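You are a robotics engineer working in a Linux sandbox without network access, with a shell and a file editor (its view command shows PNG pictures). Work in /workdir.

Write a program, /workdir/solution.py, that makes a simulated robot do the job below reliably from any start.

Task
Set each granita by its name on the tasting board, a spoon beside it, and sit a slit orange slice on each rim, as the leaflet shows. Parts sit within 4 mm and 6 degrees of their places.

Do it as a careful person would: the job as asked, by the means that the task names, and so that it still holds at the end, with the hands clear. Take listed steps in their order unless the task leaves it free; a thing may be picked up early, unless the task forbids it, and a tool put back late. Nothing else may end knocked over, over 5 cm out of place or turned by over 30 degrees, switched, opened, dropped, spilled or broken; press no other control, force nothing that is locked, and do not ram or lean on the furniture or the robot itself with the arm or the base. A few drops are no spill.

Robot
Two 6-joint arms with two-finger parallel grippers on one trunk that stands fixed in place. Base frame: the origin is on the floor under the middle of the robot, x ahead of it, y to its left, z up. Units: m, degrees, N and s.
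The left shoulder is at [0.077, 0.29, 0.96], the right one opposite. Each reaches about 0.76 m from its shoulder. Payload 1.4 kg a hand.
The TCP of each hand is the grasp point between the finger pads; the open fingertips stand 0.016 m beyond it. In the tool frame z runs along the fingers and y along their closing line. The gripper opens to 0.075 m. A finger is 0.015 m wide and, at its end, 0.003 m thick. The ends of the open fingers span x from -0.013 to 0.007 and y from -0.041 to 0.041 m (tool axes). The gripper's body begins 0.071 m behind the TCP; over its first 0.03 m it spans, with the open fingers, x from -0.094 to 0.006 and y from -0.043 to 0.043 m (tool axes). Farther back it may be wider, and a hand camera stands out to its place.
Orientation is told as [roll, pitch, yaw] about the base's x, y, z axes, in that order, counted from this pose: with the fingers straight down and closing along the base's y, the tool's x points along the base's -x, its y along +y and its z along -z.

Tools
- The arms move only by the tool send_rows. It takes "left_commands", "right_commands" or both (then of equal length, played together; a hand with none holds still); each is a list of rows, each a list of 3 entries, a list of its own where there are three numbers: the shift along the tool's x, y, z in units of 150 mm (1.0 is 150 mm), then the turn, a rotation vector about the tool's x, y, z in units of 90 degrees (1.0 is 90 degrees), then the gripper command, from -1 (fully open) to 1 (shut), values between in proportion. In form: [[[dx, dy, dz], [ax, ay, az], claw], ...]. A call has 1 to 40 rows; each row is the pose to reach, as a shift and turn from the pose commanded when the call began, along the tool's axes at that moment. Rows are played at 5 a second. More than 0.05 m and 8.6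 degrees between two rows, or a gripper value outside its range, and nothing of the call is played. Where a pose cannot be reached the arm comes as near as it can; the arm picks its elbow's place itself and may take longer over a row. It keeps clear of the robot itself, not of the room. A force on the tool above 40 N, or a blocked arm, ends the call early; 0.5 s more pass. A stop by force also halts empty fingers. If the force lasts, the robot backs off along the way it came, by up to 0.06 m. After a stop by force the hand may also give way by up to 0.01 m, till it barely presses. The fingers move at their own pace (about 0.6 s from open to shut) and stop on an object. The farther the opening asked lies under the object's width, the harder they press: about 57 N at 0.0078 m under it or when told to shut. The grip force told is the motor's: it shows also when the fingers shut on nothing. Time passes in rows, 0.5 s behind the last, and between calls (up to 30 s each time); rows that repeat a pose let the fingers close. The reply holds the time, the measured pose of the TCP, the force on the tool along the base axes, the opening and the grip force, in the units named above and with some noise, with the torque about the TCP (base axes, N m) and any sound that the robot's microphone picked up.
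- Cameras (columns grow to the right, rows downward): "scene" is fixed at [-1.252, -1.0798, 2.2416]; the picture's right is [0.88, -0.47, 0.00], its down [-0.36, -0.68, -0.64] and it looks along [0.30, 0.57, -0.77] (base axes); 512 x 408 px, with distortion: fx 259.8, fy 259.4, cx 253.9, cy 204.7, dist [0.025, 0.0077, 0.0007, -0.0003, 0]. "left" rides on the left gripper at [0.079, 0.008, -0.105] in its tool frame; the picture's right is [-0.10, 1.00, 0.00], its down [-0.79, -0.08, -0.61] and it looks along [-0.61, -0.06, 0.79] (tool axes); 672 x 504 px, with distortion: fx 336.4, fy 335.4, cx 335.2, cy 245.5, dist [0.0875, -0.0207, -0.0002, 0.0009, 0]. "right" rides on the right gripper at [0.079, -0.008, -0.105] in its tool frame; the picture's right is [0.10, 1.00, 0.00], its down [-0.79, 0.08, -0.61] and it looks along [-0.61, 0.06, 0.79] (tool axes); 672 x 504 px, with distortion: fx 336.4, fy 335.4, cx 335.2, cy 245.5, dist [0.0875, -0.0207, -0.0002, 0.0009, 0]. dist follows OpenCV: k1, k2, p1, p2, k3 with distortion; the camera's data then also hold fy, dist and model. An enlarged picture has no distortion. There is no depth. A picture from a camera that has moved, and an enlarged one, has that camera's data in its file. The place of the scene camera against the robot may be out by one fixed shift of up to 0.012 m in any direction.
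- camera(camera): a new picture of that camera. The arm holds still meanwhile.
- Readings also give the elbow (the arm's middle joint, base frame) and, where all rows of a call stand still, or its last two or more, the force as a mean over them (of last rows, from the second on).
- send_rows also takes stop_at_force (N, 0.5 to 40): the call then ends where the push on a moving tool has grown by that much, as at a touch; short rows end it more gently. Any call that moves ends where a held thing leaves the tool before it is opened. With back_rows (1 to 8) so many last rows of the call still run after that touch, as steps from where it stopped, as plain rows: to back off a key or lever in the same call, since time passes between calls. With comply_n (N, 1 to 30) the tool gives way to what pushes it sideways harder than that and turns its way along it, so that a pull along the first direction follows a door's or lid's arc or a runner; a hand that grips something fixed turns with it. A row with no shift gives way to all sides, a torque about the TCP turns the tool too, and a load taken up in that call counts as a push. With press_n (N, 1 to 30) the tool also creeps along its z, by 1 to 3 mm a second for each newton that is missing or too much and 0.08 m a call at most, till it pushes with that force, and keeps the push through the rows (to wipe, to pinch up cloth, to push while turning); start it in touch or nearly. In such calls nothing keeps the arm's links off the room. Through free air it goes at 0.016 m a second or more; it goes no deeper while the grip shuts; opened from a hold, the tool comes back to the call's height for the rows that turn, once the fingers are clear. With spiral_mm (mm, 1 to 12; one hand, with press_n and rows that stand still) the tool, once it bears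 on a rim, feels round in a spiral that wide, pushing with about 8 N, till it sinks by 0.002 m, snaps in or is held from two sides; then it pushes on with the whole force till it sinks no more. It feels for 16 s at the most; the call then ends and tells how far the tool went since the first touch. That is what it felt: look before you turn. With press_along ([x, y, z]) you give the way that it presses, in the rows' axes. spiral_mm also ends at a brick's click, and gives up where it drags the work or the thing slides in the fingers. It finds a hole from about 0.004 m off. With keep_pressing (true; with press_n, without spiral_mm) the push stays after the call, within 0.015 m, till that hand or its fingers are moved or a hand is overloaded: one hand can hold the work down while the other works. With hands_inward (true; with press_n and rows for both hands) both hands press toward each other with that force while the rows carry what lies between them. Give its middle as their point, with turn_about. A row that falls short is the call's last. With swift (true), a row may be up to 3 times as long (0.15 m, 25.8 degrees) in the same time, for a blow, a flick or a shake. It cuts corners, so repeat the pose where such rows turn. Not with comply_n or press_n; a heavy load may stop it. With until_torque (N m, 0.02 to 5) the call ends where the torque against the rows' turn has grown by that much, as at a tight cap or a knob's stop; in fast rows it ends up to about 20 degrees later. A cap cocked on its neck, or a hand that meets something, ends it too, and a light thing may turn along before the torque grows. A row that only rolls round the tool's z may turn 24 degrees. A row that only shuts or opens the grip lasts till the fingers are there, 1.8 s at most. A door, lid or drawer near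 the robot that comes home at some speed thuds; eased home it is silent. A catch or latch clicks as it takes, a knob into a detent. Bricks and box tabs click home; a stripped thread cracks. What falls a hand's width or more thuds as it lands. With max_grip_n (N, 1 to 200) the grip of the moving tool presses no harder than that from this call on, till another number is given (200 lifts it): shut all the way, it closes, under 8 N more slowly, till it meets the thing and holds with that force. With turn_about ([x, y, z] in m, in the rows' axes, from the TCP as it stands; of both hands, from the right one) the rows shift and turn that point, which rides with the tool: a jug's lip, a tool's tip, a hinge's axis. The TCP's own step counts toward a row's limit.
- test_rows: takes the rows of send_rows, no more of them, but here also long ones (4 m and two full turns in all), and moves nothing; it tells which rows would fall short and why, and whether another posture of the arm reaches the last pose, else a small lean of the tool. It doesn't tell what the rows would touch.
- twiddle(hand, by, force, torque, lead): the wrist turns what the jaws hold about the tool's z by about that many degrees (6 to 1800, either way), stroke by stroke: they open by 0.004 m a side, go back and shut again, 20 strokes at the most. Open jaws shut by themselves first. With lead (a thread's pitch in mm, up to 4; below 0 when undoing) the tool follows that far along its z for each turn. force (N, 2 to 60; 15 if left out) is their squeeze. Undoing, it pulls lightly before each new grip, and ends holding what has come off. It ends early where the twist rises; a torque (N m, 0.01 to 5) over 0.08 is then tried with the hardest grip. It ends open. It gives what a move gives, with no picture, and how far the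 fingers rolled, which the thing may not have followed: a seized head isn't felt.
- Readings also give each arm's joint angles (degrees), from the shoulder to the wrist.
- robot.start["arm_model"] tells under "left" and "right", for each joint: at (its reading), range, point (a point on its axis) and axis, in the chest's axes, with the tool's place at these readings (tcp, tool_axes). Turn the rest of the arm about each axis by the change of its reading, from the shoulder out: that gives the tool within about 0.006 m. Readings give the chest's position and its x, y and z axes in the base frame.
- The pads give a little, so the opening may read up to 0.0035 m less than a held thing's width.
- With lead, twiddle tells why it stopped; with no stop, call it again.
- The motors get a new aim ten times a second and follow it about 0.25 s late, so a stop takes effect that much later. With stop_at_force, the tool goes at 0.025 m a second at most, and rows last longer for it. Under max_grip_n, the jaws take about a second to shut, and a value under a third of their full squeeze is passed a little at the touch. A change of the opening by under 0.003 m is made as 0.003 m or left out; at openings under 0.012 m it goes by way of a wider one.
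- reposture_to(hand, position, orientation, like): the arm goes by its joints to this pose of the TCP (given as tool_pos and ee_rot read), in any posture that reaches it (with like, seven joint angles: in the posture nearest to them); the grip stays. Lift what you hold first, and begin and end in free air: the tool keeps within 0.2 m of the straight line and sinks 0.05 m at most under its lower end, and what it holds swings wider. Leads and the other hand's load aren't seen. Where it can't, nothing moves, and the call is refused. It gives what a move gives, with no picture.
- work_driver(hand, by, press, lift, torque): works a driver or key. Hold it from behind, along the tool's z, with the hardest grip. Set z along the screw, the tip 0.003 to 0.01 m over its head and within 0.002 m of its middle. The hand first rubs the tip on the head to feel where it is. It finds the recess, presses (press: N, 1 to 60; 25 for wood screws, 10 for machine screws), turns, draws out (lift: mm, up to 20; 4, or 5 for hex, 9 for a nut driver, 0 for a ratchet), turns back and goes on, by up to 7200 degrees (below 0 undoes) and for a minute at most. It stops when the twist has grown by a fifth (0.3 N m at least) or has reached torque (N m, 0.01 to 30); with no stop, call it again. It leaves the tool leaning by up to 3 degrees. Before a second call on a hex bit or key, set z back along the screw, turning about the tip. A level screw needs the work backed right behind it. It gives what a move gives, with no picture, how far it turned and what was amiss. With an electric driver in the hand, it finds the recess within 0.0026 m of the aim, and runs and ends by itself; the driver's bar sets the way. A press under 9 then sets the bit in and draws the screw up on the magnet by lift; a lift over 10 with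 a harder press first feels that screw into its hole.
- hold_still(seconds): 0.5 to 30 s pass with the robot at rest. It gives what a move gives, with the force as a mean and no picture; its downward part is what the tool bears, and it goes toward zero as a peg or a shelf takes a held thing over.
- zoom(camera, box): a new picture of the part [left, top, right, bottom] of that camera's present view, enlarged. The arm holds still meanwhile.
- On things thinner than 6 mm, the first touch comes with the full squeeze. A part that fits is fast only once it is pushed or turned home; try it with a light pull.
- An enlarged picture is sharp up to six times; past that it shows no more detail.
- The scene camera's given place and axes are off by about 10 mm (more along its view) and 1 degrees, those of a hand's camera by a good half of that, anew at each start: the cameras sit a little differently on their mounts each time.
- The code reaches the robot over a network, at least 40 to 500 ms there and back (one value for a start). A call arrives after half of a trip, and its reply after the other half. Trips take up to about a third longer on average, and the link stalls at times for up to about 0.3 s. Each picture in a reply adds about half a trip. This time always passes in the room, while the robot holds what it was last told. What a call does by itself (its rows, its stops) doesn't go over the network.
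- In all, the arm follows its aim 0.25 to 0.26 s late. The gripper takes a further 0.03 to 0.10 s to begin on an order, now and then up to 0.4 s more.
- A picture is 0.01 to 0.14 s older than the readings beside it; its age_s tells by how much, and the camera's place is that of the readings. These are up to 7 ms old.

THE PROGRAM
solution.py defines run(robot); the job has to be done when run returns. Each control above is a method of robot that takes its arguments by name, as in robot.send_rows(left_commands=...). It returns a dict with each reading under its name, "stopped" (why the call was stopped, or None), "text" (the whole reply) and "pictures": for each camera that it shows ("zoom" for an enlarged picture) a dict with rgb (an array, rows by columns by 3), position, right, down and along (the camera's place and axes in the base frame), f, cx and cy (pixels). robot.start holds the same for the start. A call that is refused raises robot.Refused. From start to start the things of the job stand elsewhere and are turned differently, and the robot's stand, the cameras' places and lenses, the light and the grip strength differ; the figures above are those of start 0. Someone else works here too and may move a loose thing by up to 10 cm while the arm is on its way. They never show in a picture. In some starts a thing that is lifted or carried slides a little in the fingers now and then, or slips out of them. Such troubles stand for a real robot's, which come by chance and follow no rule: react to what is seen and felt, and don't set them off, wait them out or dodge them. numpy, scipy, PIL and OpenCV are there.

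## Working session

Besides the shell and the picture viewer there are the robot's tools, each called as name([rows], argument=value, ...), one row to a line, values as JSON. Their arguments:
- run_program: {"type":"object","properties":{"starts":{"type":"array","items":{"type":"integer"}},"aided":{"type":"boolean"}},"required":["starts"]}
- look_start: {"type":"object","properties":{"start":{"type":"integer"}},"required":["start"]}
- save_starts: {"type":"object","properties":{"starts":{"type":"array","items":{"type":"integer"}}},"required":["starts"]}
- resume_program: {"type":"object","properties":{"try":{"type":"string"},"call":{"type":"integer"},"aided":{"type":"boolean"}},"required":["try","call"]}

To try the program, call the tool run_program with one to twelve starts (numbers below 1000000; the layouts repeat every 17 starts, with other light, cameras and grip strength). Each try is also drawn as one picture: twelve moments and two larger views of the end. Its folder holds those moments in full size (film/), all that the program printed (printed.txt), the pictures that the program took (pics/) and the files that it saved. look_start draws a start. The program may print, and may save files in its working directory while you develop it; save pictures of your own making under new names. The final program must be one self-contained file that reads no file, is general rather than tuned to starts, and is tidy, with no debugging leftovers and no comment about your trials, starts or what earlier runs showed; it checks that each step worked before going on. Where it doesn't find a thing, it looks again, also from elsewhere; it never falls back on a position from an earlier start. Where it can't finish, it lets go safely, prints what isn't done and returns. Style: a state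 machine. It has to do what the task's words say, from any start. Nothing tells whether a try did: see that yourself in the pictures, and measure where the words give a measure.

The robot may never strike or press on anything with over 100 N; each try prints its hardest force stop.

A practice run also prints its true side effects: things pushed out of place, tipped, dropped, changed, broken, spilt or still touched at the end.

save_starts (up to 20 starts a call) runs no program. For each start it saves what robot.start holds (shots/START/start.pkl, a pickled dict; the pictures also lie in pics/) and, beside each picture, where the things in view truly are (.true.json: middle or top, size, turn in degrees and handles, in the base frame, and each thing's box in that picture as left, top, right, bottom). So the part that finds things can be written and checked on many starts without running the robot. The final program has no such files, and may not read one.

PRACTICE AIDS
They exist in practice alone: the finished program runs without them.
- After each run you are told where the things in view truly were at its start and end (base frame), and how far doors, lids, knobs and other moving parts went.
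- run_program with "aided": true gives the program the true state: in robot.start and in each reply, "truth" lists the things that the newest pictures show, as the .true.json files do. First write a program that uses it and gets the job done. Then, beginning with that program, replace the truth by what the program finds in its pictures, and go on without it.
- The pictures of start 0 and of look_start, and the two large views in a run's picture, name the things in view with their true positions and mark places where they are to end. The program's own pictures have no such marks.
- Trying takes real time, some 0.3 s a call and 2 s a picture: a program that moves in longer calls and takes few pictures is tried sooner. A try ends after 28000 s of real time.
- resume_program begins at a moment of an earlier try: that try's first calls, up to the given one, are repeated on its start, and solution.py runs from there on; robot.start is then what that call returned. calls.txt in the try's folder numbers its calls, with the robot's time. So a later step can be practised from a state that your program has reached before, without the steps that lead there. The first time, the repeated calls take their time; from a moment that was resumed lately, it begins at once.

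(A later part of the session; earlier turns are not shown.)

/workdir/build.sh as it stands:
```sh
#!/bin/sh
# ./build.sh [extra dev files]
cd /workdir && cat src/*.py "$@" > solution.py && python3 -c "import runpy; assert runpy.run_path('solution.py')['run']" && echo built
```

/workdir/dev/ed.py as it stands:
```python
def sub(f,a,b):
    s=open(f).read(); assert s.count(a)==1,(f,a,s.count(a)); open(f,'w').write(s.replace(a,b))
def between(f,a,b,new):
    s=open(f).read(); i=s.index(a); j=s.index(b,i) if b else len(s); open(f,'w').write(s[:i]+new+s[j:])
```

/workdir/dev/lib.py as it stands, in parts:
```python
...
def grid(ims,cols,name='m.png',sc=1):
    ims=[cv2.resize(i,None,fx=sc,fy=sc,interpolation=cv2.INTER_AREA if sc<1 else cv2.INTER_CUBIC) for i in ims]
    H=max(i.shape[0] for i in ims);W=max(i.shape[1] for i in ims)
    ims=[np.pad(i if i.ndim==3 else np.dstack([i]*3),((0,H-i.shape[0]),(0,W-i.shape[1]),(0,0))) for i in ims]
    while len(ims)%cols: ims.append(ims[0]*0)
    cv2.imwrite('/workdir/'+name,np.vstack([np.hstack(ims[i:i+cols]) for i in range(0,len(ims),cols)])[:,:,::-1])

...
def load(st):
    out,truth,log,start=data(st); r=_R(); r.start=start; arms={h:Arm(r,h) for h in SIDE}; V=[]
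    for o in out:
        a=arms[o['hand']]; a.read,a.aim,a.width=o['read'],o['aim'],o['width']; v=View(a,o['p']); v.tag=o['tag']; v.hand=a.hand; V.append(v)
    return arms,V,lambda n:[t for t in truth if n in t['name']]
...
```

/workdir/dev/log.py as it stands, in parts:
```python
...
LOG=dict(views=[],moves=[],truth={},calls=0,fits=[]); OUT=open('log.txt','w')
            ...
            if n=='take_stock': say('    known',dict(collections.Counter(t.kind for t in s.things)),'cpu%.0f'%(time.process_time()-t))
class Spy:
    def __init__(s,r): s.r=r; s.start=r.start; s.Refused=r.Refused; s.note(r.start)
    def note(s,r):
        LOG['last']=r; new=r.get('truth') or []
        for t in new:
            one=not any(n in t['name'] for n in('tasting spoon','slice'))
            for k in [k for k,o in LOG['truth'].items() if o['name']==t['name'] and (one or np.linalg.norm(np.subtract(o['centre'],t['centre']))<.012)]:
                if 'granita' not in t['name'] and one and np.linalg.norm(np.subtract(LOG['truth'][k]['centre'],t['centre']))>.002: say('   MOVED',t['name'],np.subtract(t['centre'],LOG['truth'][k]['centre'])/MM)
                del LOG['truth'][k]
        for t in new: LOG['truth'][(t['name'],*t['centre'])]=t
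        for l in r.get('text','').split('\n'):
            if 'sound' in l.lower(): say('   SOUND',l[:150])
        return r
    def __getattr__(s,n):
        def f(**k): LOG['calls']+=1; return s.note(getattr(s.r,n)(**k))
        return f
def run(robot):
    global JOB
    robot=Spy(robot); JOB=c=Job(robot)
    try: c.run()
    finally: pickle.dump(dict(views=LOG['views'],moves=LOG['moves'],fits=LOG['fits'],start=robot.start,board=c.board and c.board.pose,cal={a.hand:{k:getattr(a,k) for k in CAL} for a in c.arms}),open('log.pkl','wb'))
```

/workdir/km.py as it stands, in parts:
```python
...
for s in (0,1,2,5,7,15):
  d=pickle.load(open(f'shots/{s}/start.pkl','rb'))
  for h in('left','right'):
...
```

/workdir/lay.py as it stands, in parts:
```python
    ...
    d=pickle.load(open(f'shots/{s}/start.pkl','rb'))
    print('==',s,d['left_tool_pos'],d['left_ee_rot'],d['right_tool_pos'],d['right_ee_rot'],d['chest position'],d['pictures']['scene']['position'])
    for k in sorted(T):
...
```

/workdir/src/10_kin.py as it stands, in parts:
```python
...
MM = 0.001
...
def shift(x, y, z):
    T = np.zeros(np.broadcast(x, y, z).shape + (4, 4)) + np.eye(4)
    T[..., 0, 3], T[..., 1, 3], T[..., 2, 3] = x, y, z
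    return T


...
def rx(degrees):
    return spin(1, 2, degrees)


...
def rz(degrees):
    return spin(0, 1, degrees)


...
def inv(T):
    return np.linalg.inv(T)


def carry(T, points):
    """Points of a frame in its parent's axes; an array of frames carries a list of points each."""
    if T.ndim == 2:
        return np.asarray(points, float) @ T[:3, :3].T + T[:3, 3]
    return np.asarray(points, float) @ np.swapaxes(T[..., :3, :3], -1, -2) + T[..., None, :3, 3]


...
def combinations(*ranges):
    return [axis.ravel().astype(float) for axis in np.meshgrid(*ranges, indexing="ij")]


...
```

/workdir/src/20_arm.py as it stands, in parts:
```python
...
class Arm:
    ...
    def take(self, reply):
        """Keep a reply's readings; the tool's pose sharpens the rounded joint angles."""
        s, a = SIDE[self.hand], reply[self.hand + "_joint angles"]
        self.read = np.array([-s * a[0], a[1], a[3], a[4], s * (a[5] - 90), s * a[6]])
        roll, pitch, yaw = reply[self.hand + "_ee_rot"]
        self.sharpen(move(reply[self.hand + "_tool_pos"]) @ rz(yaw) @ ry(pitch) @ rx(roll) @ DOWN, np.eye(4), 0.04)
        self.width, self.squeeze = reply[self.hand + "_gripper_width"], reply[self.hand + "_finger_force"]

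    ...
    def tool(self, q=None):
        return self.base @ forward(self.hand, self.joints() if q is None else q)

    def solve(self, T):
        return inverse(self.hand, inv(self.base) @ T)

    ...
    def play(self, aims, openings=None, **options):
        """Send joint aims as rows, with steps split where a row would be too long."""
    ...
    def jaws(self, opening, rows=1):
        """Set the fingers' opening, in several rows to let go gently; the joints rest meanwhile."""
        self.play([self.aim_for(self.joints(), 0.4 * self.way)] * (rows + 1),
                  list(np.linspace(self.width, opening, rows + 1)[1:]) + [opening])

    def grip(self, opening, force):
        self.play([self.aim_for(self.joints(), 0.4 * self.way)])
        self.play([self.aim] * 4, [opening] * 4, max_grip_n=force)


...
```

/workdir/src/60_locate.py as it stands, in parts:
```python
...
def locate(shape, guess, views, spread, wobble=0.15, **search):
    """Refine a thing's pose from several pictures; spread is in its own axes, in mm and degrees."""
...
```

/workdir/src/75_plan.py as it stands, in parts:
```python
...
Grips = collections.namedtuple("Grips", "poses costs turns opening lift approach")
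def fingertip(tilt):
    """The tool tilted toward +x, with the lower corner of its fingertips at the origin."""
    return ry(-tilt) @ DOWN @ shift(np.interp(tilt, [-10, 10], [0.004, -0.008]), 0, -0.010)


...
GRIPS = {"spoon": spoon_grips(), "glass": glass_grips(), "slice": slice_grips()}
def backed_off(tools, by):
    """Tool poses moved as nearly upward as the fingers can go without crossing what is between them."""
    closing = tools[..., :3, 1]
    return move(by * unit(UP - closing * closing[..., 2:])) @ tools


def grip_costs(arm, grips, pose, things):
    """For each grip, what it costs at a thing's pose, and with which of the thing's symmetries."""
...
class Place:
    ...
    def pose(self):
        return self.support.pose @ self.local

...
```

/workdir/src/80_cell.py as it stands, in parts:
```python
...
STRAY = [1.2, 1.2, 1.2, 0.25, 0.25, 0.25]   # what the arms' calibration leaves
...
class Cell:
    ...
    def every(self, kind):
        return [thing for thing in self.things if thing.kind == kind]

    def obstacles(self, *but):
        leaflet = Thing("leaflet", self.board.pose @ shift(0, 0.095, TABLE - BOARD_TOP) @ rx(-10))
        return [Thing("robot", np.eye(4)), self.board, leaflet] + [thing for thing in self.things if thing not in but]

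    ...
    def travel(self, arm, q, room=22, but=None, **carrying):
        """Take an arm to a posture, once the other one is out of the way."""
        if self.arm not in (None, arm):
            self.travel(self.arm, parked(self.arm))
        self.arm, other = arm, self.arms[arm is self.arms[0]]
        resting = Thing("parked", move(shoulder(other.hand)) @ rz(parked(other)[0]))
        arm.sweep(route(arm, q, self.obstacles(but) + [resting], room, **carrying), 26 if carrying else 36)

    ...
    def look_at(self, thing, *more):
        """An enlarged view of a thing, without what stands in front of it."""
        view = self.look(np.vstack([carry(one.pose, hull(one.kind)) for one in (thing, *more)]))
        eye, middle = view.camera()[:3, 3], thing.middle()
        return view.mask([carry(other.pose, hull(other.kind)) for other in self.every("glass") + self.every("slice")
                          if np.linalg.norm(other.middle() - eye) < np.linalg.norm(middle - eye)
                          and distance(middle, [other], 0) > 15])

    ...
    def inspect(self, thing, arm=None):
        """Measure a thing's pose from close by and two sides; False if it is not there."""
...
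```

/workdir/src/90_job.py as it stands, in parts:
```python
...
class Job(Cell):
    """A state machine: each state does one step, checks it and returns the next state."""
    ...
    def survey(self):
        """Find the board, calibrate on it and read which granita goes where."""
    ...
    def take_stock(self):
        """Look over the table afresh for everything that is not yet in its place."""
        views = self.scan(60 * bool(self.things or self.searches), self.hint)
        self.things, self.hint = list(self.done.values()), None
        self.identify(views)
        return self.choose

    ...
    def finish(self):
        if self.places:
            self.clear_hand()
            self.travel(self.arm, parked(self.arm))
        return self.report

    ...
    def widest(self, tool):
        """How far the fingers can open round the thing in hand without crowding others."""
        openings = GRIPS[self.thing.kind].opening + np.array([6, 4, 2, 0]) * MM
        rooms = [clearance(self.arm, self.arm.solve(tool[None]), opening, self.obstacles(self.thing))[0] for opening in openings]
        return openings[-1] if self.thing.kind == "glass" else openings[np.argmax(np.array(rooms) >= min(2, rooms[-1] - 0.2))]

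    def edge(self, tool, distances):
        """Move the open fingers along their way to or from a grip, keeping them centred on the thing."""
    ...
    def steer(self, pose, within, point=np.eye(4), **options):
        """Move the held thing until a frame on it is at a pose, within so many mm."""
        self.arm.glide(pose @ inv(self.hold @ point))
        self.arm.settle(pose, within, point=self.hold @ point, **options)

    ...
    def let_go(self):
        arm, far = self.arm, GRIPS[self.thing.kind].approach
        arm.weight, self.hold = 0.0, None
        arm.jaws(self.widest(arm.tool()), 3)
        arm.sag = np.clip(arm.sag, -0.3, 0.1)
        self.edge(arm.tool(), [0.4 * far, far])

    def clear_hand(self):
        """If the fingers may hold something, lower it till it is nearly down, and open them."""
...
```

View /workdir/m.png

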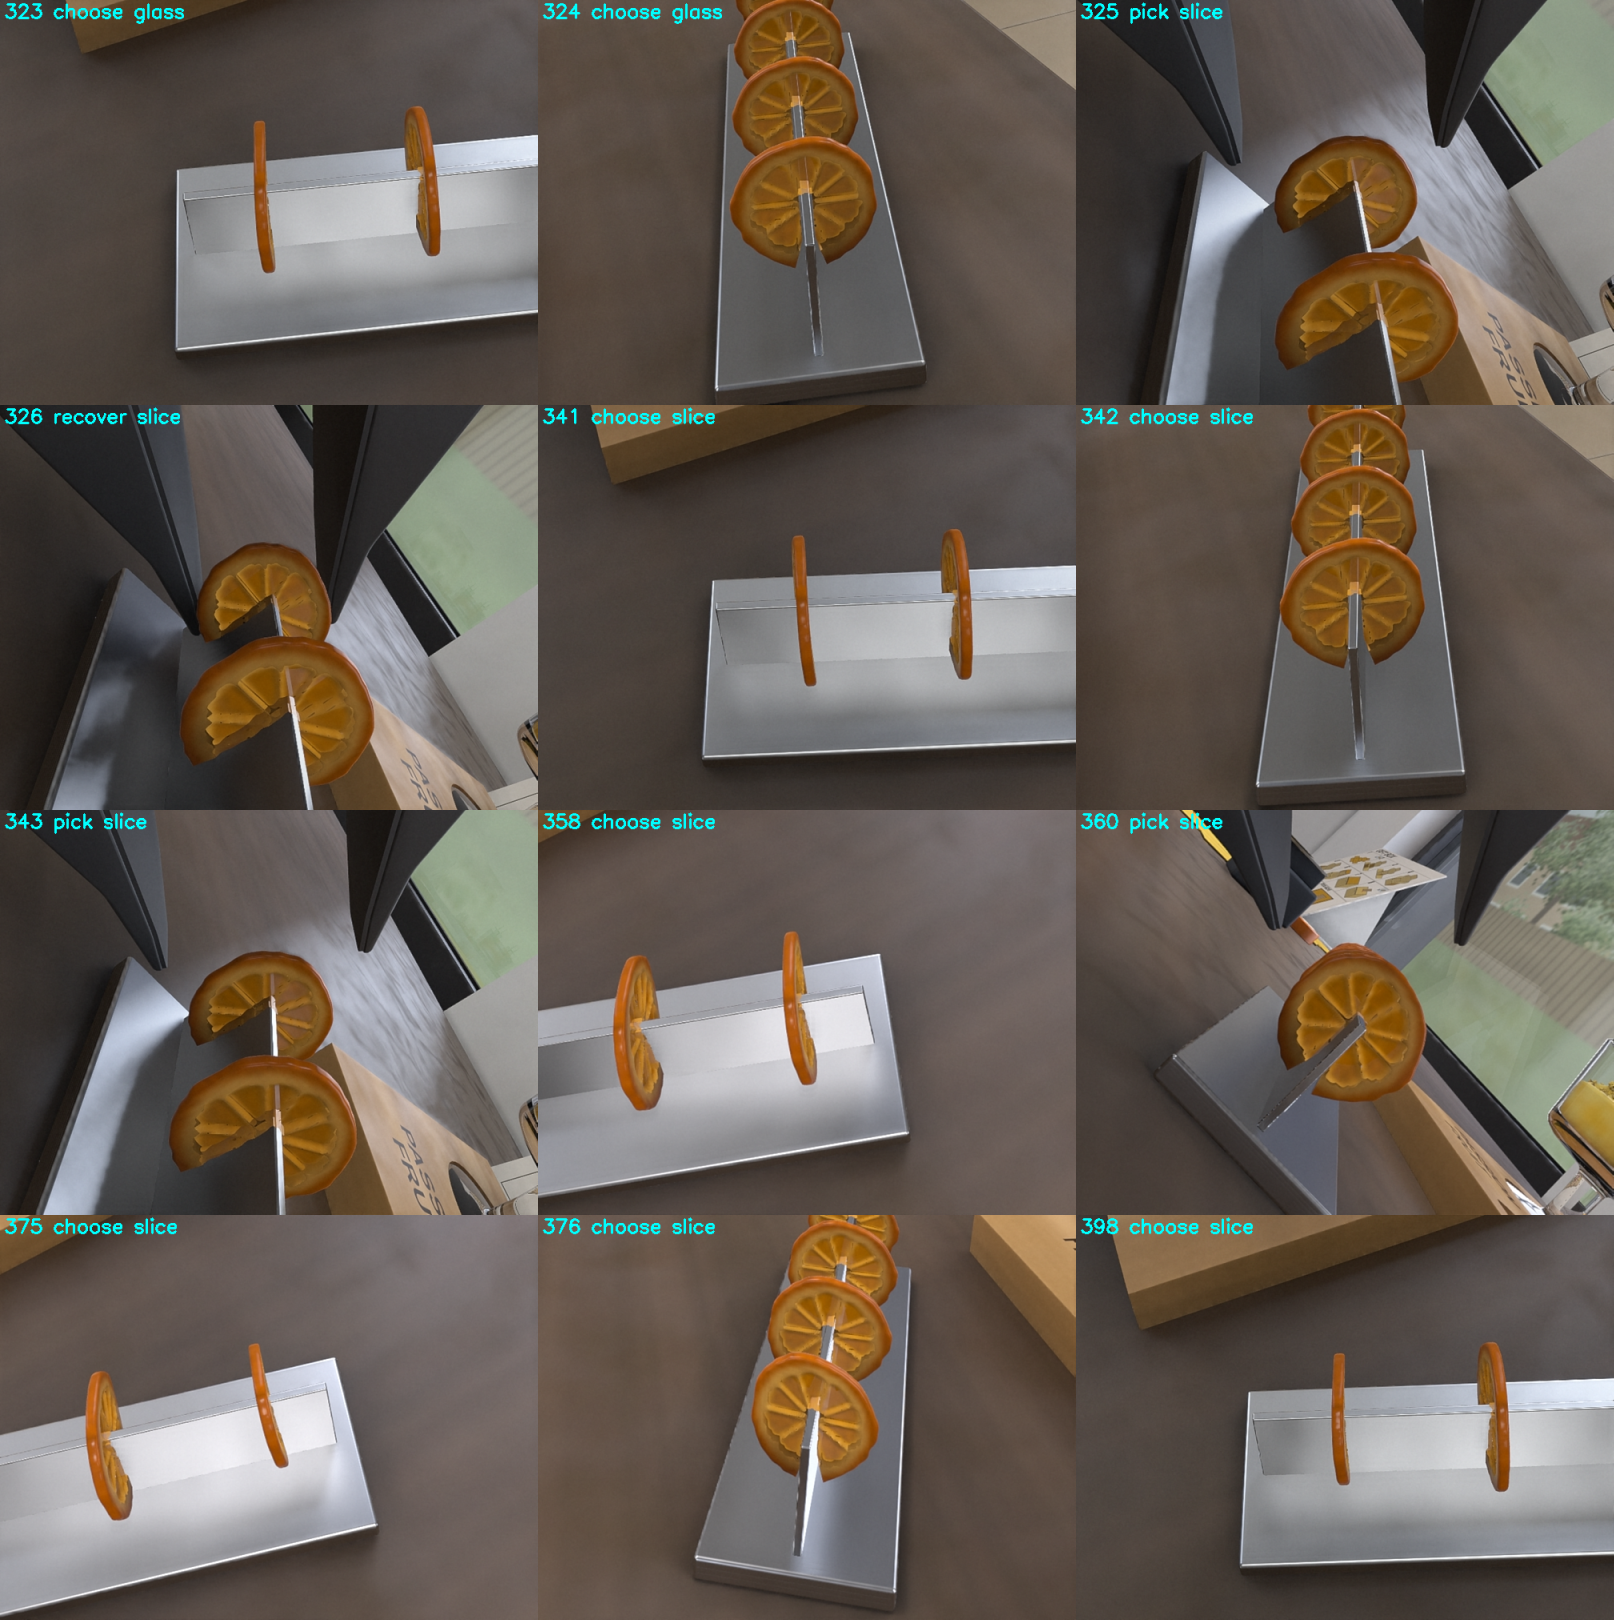

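```bash
cd /workdir && ls runs; cat dev/exp.py; cat runs/011*/printed.txt | cut -c1-220 | tail -40; tail -50 runs/011*/solution.py; grep -n "grip w\|slice.*missed\|left the tool" runs/014_start17/log.txt | tail -32
```

```text
002_start1
003_start0
004_start0
005_start0
005_start14
005_start7
006_start0
007_start0
008_start1
008_start10
008_start11
008_start12
008_start14
008_start15
008_start2
008_start3
008_start5
008_start6
008_start7
008_start9
009_start14
010_start14
011_start0
012_start18
012_start20
012_start21
012_start25
012_start28
012_start29
012_start30
012_start33
013_start18
014_start17
def run(robot):
    robot=Spy(robot); c=Cell(robot)
    try: work(c,robot)
    finally: dump(c,robot)
   truth [31. 19. 74.] -66.0 3
[126] glass set
0.38617402093320524
[-1.   -1.39 -2.49 -0.28  0.61 -0.2 ]
   truth [30. 21. 53.] -66.0 2
[136] glass release
[-1.89 -1.81 -3.61 -0.03  1.02 -0.13]
[34. 18. -4.]
   truth [31. 19. 52.] -65.0 7
   truth [31. 19. 52.] -65.0 7
[143] slice look
right 1.1742900883937193
[ 0.29  0.23 -2.53  4.07 -1.02 -0.    0.02  0.06 -0.09 -0.02] 0.5638082021368623
[149] slice hover
[ 1.24  0.01  3.47  0.23 -0.31  0.36] 0.9448964353579448
[-0.36 -0.07 -1.38  0.01 -0.    0.  ] 0.39421312968508954 0.9583333333333334
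[158] slice down
[ 2.64 -2.13 -0.36  0.27 -0.63 -0.49]
0.7078732049820013 [-0.71 -0.26 -0.23 -0.15  0.32  0.45]
[162] slice grip
0.026 6.7 [-0.82 -0.43 -0.34 -0.19  0.34  0.37]
   truth [-142. -170.   14.] -39.0 89
[165] slice lift
0.0256 [ 4.42  1.37  4.75  0.42 -0.79 -0.37] [-0.11 -0.05 -0.64 -0.17 -0.33  0.12] [ 0.   -0.46 -0.28 -0.18 -0.02  0.05]
0.9436339610882083 [-0.03 -0.25 -0.19 -0.02  0.22  0.09]
[-145.48 -168.17   42.84]
   truth [-141. -169.   44.] -25.0 89
[168] slice carry
0.0256 [-2.11 -3.94  1.65 -0.31 -0.47 -1.49] 0.7681131729083378
board [-0.04 -0.03 -0.06 -0.05  0.06  0.25] 0.7143362914903969 [ 0.53 -0.26  0.89 -0.1  -0.01  0.1 ]
   truth [ -2.  14. 111.] -90.0 85
[172] slice set
0.7914735849462972
[-0.64 -0.43 -3.86 -0.01  0.67  0.42]
   truth [-2. 15. 88.] 264.0 86
[178] slice release
[-1.2  -0.3  -3.78 -0.13  0.75  0.39]
[-3. 18. 83.]
   truth [ 1.  9. 93.] 125.0 118
   truth [ 1.  7. 92.] 118.0 128
    def __getattr__(s,n):
        def f(**k): LOG['calls']+=1; return s.note(getattr(s.r,n)(**k))
        return f
def truth(n): return [t for t in LOG['truth'].values() if n in t['name']]
def tag(t): LOG['tag']=t; print(f"[{LOG['calls']}] {t}")
def dump(c,robot):
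    pickle.dump(dict(views=LOG['views'],moves=LOG['moves'],start=robot.start,board=c.board,cal={a.hand:{k:getattr(a,k) for k in CAL} for a in c.arms},extra=LOG.get('extra')),open('log.pkl','wb'))
def run(robot):
    robot=Spy(robot); c=Cell(robot)
    try: work(c,robot)
    finally: dump(c,robot)
def work(c,robot):
    tag('cal'); c.get_bearings(); B=c.board
    print([round(float(v.fit.match),2) for v in c.views if hasattr(v,'fit')])
    at=lambda t,z,dy=0:move(t['centre'][:2]+[z])@rz(t['yaw']+dy)
    W=B@inv(at(truth('tasting board')[0],.768)); print('W',gap(inv(W)@B,B))
    sp=[Thing('spoon',W@at(t,t['centre'][2]-.004,180)) for t in truth('tasting spoon')]
    gl=[Thing('glass',W@at(truth(n)[0],.75)) for n in ['passion','raspberry','mint','coffee']]
    rail=W@at(truth('garnish rail')[0],.75)
    sl=[Thing('slice',rail@shift(x,0,.031)@rz(90)@rx(90)) for x in (-.054,-.018,.018,.054)]
    c.things=sp+gl+sl+[Thing('rail',rail),Thing('rest',W@at(truth('spoon rest')[0],.75))]
    SH=dict(spoon=spoon_edges,glass=lambda e:[('line',circle(37,89.5,64))],slice=slice_outline)
    pts=lambda t,T:carry(T,np.vstack([l[:,0] for k,l in SH[t.kind](UP)]+[circle(36,0)[:,0]]*(t.kind=='glass')))
    def tr(n,near):
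        T=sorted([t for t in LOG['last'].get('truth') or [] if n in t['name']],key=lambda t:np.linalg.norm(t['centre']-near[:3,3]))[:1]
        for t in T: print('   truth',carry(inv(B)@W,t['centre'])/MM,t['yaw']-truth('tasting board')[0]['yaw'],t['tilt'])
    def do(cands,goal,name,force,weight):
        leg,t=min([(best_leg(c.arms,t.kind,t.pose,goal,c.obstacles([t])),t) for t in cands],key=lambda x:x[0].cost); a=leg.arm; k=t.kind
        tag(k+' look'); print(a.hand,leg.cost); vs=[]
        for e,hd in ((60,35),(50,-30)):
            _,q=viewpoint(a,pts(t,t.pose).mean(0),c.obstacles([t]),.24,e,hd+bearing(t.pose[:3,3]-shoulder(a.hand))); c.travel(a,q); vs.append(c.look(a,pts(t,t.pose),25))
        P,f=locate(SH[k],t.pose,vs,dict(spoon=[4,4,1,1,1,3],glass=[4,4,1,.1,.1,.01],slice=[3,1.5,3,5,5,.01])[k]); print(f.x,f.match); t.pose=P
        leg=best_leg([a],k,t.pose,goal,c.obstacles([t])); S=inv(t.pose)@leg.start; up=shift(0,0,HOVER[k]); G=leg.start@leg.grip
        a.jaws(GRIPS[k].opening); tag(k+' hover'); c.travel(a,a.solve(up@G)); print(gap(a.tool(),up@G),a.settle(up@G,(.8,.8,2)))
        P,f=locate(SH[k],t.pose,[c.look(a,pts(t,t.pose))],[1.5,1.5,1.5,.3,.3,.3]); print(gap(t.pose,P),f.match,f.seen); c.look(a)
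        if f.match>.5 and f.seen>.3: G=P@S@leg.grip
        a.settle(up@G,(.8,.8,2)); tag(k+' down'); a.glide(shift(0,0,.004)@G); print(gap(a.tool(),G)); print(a.settle(G,(1,1,1)),gap(a.tool(),G)); c.look(a,pts(t,t.pose))
        tag(k+' grip'); a.grip(force); print(a.width,LOG['last'][a.hand+'_finger_force'],gap(a.tool(),G)); c.look(a,pts(t,t.pose)); tr(name,t.pose)
        H=inv(a.tool())@G@inv(leg.grip); c.things.remove(t); a.weight,a.load_at=weight,H@shift(0,0,.05)
        tag(k+' lift'); a.glide(up@G); print(a.width,gap(a.tool(),up@G),a.solve(up@G)-a.joints(),jacobian(a.hand,a.joints(),a.load_at)[2]*MM*57.3); print(a.settle(up@G,(2,2,2)),a.sag)
        c.look(a,pts(t,a.tool()@H),25); print(carry(inv(B),(a.tool()@H)[:3,3])/MM); tr(name,a.tool()@H)
        E=leg.end@inv(H); tag(k+' carry'); c.travel(a,a.solve(up@E),load=pts(t,H),level=k=='glass'); print(a.width,gap(a.tool(),up@E),a.settle(up@leg.end,(.8,.8,2),point=H))
        v=c.look(a); f=snap(board_edges,lambda x,v:inv(v.camera(x))@B,[v],JITTER*5); print('board',f.x,f.match,gap(a.tool(),a.tool(a.joints()+f.x)))
        c.look(a,pts(t,a.tool()@H),25); tr(name,a.tool()@H)
        tag(k+' set'); a.glide(shift(0,0,.007)@E); print(a.settle(shift(0,0,.007)@leg.end,(.8,.8,2),point=H)); c.look(a,pts(t,a.tool()@H),25); a.glide(E,learn=0); print(gap(a.tool(),E)); c.look(a,pts(t,a.tool()@H),25); tr(name,a.tool()@H)
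        a.weight=0; tag(k+' release'); a.jaws(GRIPS[k].opening,3); print(gap(a.tool(),E)); a.glide(up@E); t.pose=leg.end; c.things.append(t)
        c.look(a,pts(t,t.pose),25); print(carry(inv(B),goal[:3,3])/MM); tr(name,goal); a.glide(shift(0,0,.015)@up@E); c.travel(a,viewpoint(a,goal[:3,3],c.obstacles([t]),.3)[1]); a.jaws(OPEN); c.look(a,pts(t,t.pose),25); tr(name,goal)
    do(sp,B@slot_pose(2),'spoon',25,0)
    do(gl[2:3],B@recess_pose(2),'mint',30,1.)
    do(sl,B@recess_pose(2)@ON_RIM,'slit',4,0)
189:   grip w4.0 f25.0
211:   grip w4.3 f25.1
236:   grip w4.1 f24.1
258:   grip w4.1 f22.1
280:   grip w4.0 f24.3
302:   grip w4.0 f24.5
324:   grip w4.0 f23.3
349:   grip w4.0 f24.1
371:   grip w4.0 f24.2
393:   grip w3.8 f24.0
415:   grip w4.0 f23.0
437:   grip w5.8 f26.5
459:   grip w4.0 f24.0
481:   grip w4.0 f21.8
503:   grip w3.8 f25.3
525:   grip w5.0 f23.5
576:   grip w3.8 f28.9
599:   grip w3.8 f28.8
643:   grip w4.1 f27.9
678:   grip w4.7 f29.0
714:   grip w3.6 f29.0
737:   grip w3.8 f29.6
761:   grip w3.8 f28.9
805:!!! Setback('the left arm was stopped: stopped in row 4 (left hand): the held thing left the tool; the commanded pose is now the measured one')
834:!!! Setback('the left arm was stopped: stopped in row 4 (left hand): the held thing left the tool; the commanded pose is now the measured one')
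859:!!! Setback('the right arm was stopped: stopped in row 4 (right hand): the held thing left the tool; the commanded pose is now the measured one')
975:   grip w29.3 f1.6
1049:   grip w29.3 f0.2
1142:   grip w27.4 f0.4
1272:   grip w29.2 f2.8
1400:   grip w28.6 f0.1
1464:   grip w29.5 f0.5
```

```bash
cd /workdir && ls runs/011_start0/pics/*.png | tail -12; python3 - <<'E'
exec(open('dev/lib.py').read())
fs=sorted(glob.glob('runs/011_start0/pics/*.png'))[-12:]
grid([np.ascontiguousarray(cv2.imread(f)[::-1,::-1,::-1]) for f in fs],4,sc=.66)
E
```

```text
runs/011_start0/pics/179_zoom.png
runs/011_start0/pics/185_zoom.png
runs/011_start0/pics/186_right.png
runs/011_start0/pics/195_zoom.png
runs/011_start0/pics/198_zoom.png
runs/011_start0/pics/201_zoom.png
runs/011_start0/pics/204_right.png
runs/011_start0/pics/205_zoom.png
runs/011_start0/pics/210_zoom.png
runs/011_start0/pics/212_zoom.png
runs/011_start0/pics/215_zoom.png
runs/011_start0/pics/220_zoom.png
```

View /workdir/m.png

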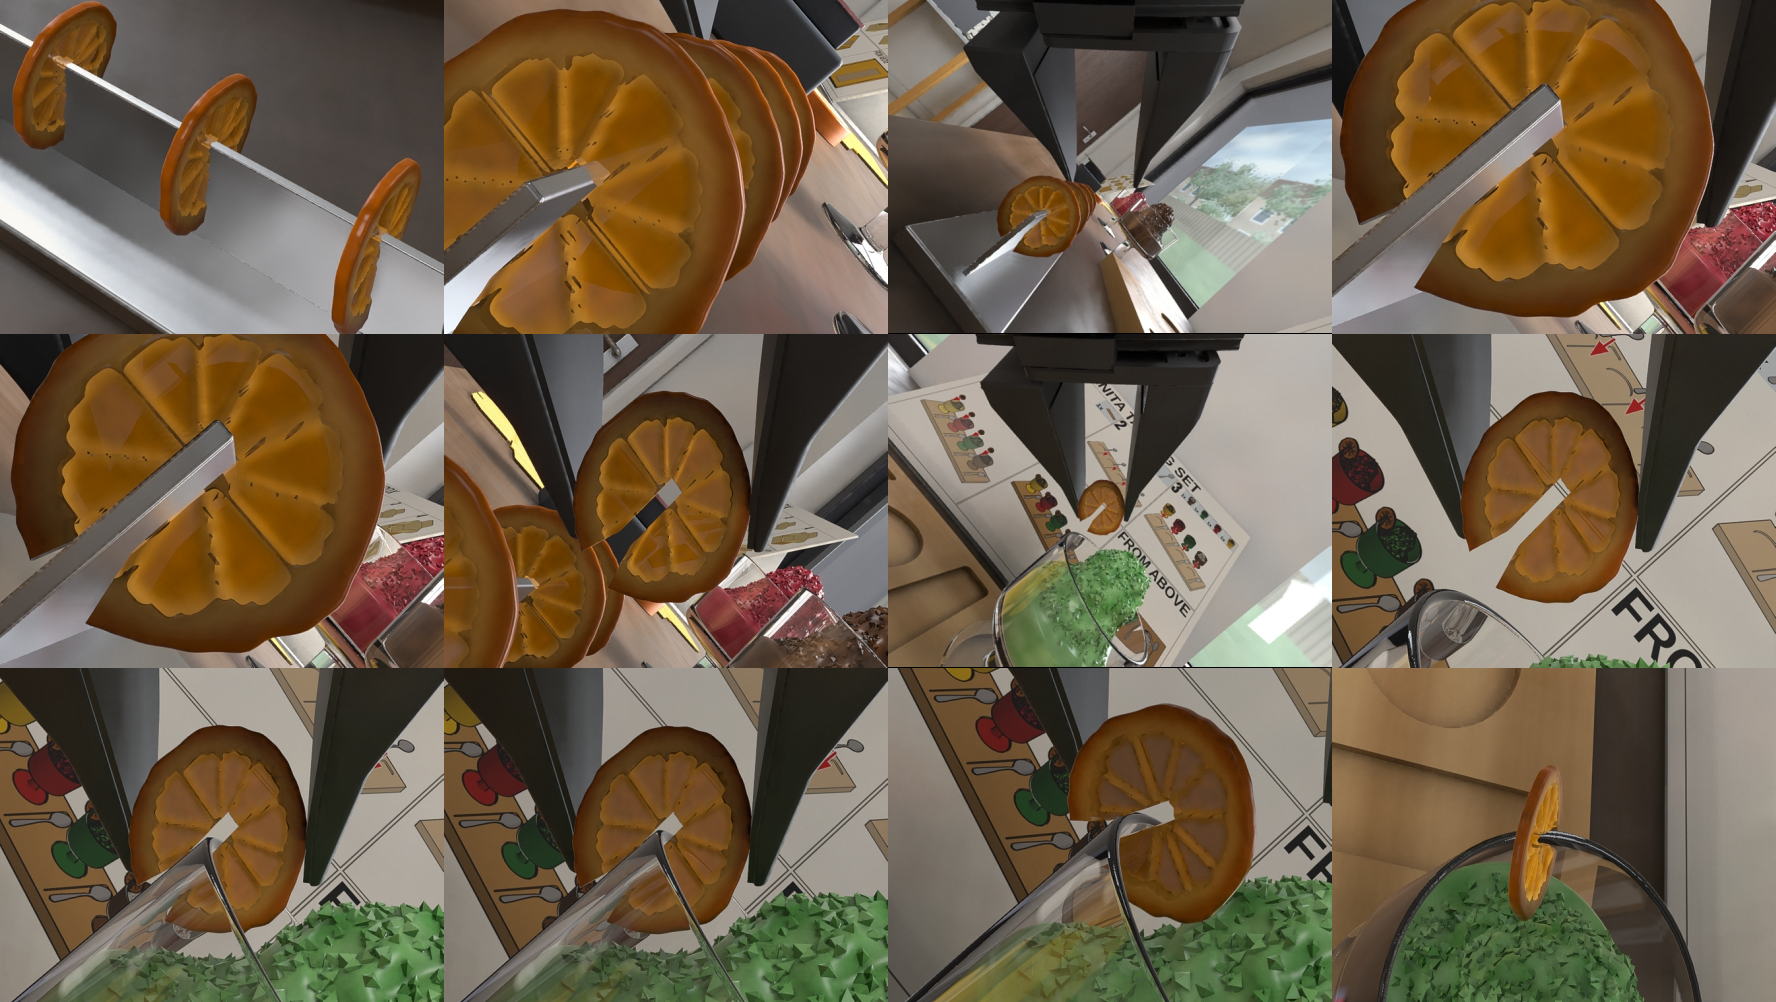

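```bash
cd /workdir && ls shots | tr '\n' ' ' && python3 - <<'E'
exec(open('dev/ed.py').read())
sub('dev/log.py',"""        def f(**k): LOG['calls']+=1; return s.note(getattr(s.r,n)(**k))""","""        def f(**k):
            LOG['calls']+=1
            if LOG['calls']>CAP[0] or time.time()-T0>CAP[1]*60: raise Capped()
            return s.note(getattr(s.r,n)(**k))""")
sub('dev/log.py',"class Spy:","CAP=[1100,45]; T0=time.time()\nclass Capped(BaseException): pass\nclass Spy:")
sub('dev/log.py',"    try: c.run()\n","    try: c.run()\n    except Capped: print('CAPPED',LOG['tag'],len(c.done))\n")
import pickle
keys={tuple(round(x,3) for x in pickle.load(open(f'shots/{s}/start.pkl','rb'))['left_tool_pos'][:2]):s for s in range(17)}
open('dev/who.py','w').write('KEYS=%r\ndef which(robot): return min(KEYS.items(),key=lambda kv:np.linalg.norm(np.subtract(kv[0],robot.start["left_tool_pos"][:2])))[1]\n'%keys)
print(keys)
E
cat > dev/x1.py <<'E'
CAP[:]=[420,20]
VAR={0:('edge',0,1),1:('edge',0,2),2:('edge',0,3),3:('edge',0,4),4:('edge',30.5,2),5:('edge',30,1),6:('face',0,2),7:('face',0,5),8:('face',2,3),10:('edge',0,1.5)}
def face_grips():
    heading,tilt,lean=combinations((0,180),range(-30,61,6),(0,))
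    return Grips(rx(-90)@rz(heading)@shift(0,0,.006)@fingertip(tilt),np.abs(tilt-20)/30,np.eye(4)[None],.014,.028,.02)
def xrun(s):
    robot=s.arms[0].robot; how,op,F=VAR[which(robot)]; print(how,op,F)
    s.survey(); s.take_stock(); grips=GRIPS['slice']=face_grips() if how=='face' else GRIPS['slice']
    for t in s.every('slice'):
      try:
        s.thing=t; LOG['tag']='x'
        cs=[grip_costs(a,grips,t.pose,s.obstacles(t))[0]+grips.costs for a in s.arms]; arm=s.arms[np.argmin(np.min(cs,axis=1))]
        s.inspect(t,arm); c,turns=grip_costs(arm,grips,t.pose,s.obstacles(t)); k=(c+grips.costs).argmin(); t.pose=t.pose@turns[k]; G=t.pose@grips.poses[k]
        arm.jaws(s.widest(G)); s.travel(arm,arm.solve(backed_off(G,.035))); s.edge(G,[.02])
        locate(slice_edges,t.pose,[s.look_at(t)],STRAY); s.edge(G,[.008,0]); s.look_at(t); s.hold=inv(arm.tool())@t.pose; P=t.pose; o=[]
        rec=lambda:o.append('%.1f/%.1f'%(arm.width/MM,arm.squeeze))
        try:
            if op>20: arm.play([arm.aim]*3,[.0345]*3,max_grip_n=F); rec()
            arm.grip(op*MM,F)
        except Setback as e: o.append('LEFT')
        rec(); arm.take(robot.hold_still(seconds=2)); rec(); s.look_at(t)
        s.steer(shift(0,0,.008)@P,(1.5,1.5,2.5),tries=3); rec(); locate(slice_edges,arm.tool()@s.hold,[s.look_at(t)],STRAY); arm.take(robot.hold_still(seconds=8)); rec()
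        s.steer(P,(1.5,1.5,1.5),tries=3); s.let_go(); s.look_at(t); s.inspect(t,arm); print('%.0f'%(carry(inv(s.board.pose),P[:3,3])[0]/MM),*o)
      except Setback as e: print(str(e)[:60]); s.clear_hand()
    s.finish()
Job.run=xrun
E
./build.sh dev/log.py dev/who.py dev/x1.py
```

```text
0 1 10 11 12 13 14 15 16 2 3 4 5 6 7 8 9 {(0.306, 0.127): 0, (0.279, 0.429): 1, (0.346, 0.192): 2, (0.307, 0.123): 3, (0.309, 0.126): 4, (0.271, 0.057): 5, (0.319, 0.107): 6, (0.298, 0.149): 7, (0.311, 0.117): 8, (0.257, 0.093): 9, (0.341, 0.203): 10, (0.331, 0.221): 11, (0.305, 0.144): 12, (0.3, 0.144): 13, (0.316, 0.112): 14, (0.243, 0.481): 15, (0.297, 0.16): 16}
built
```

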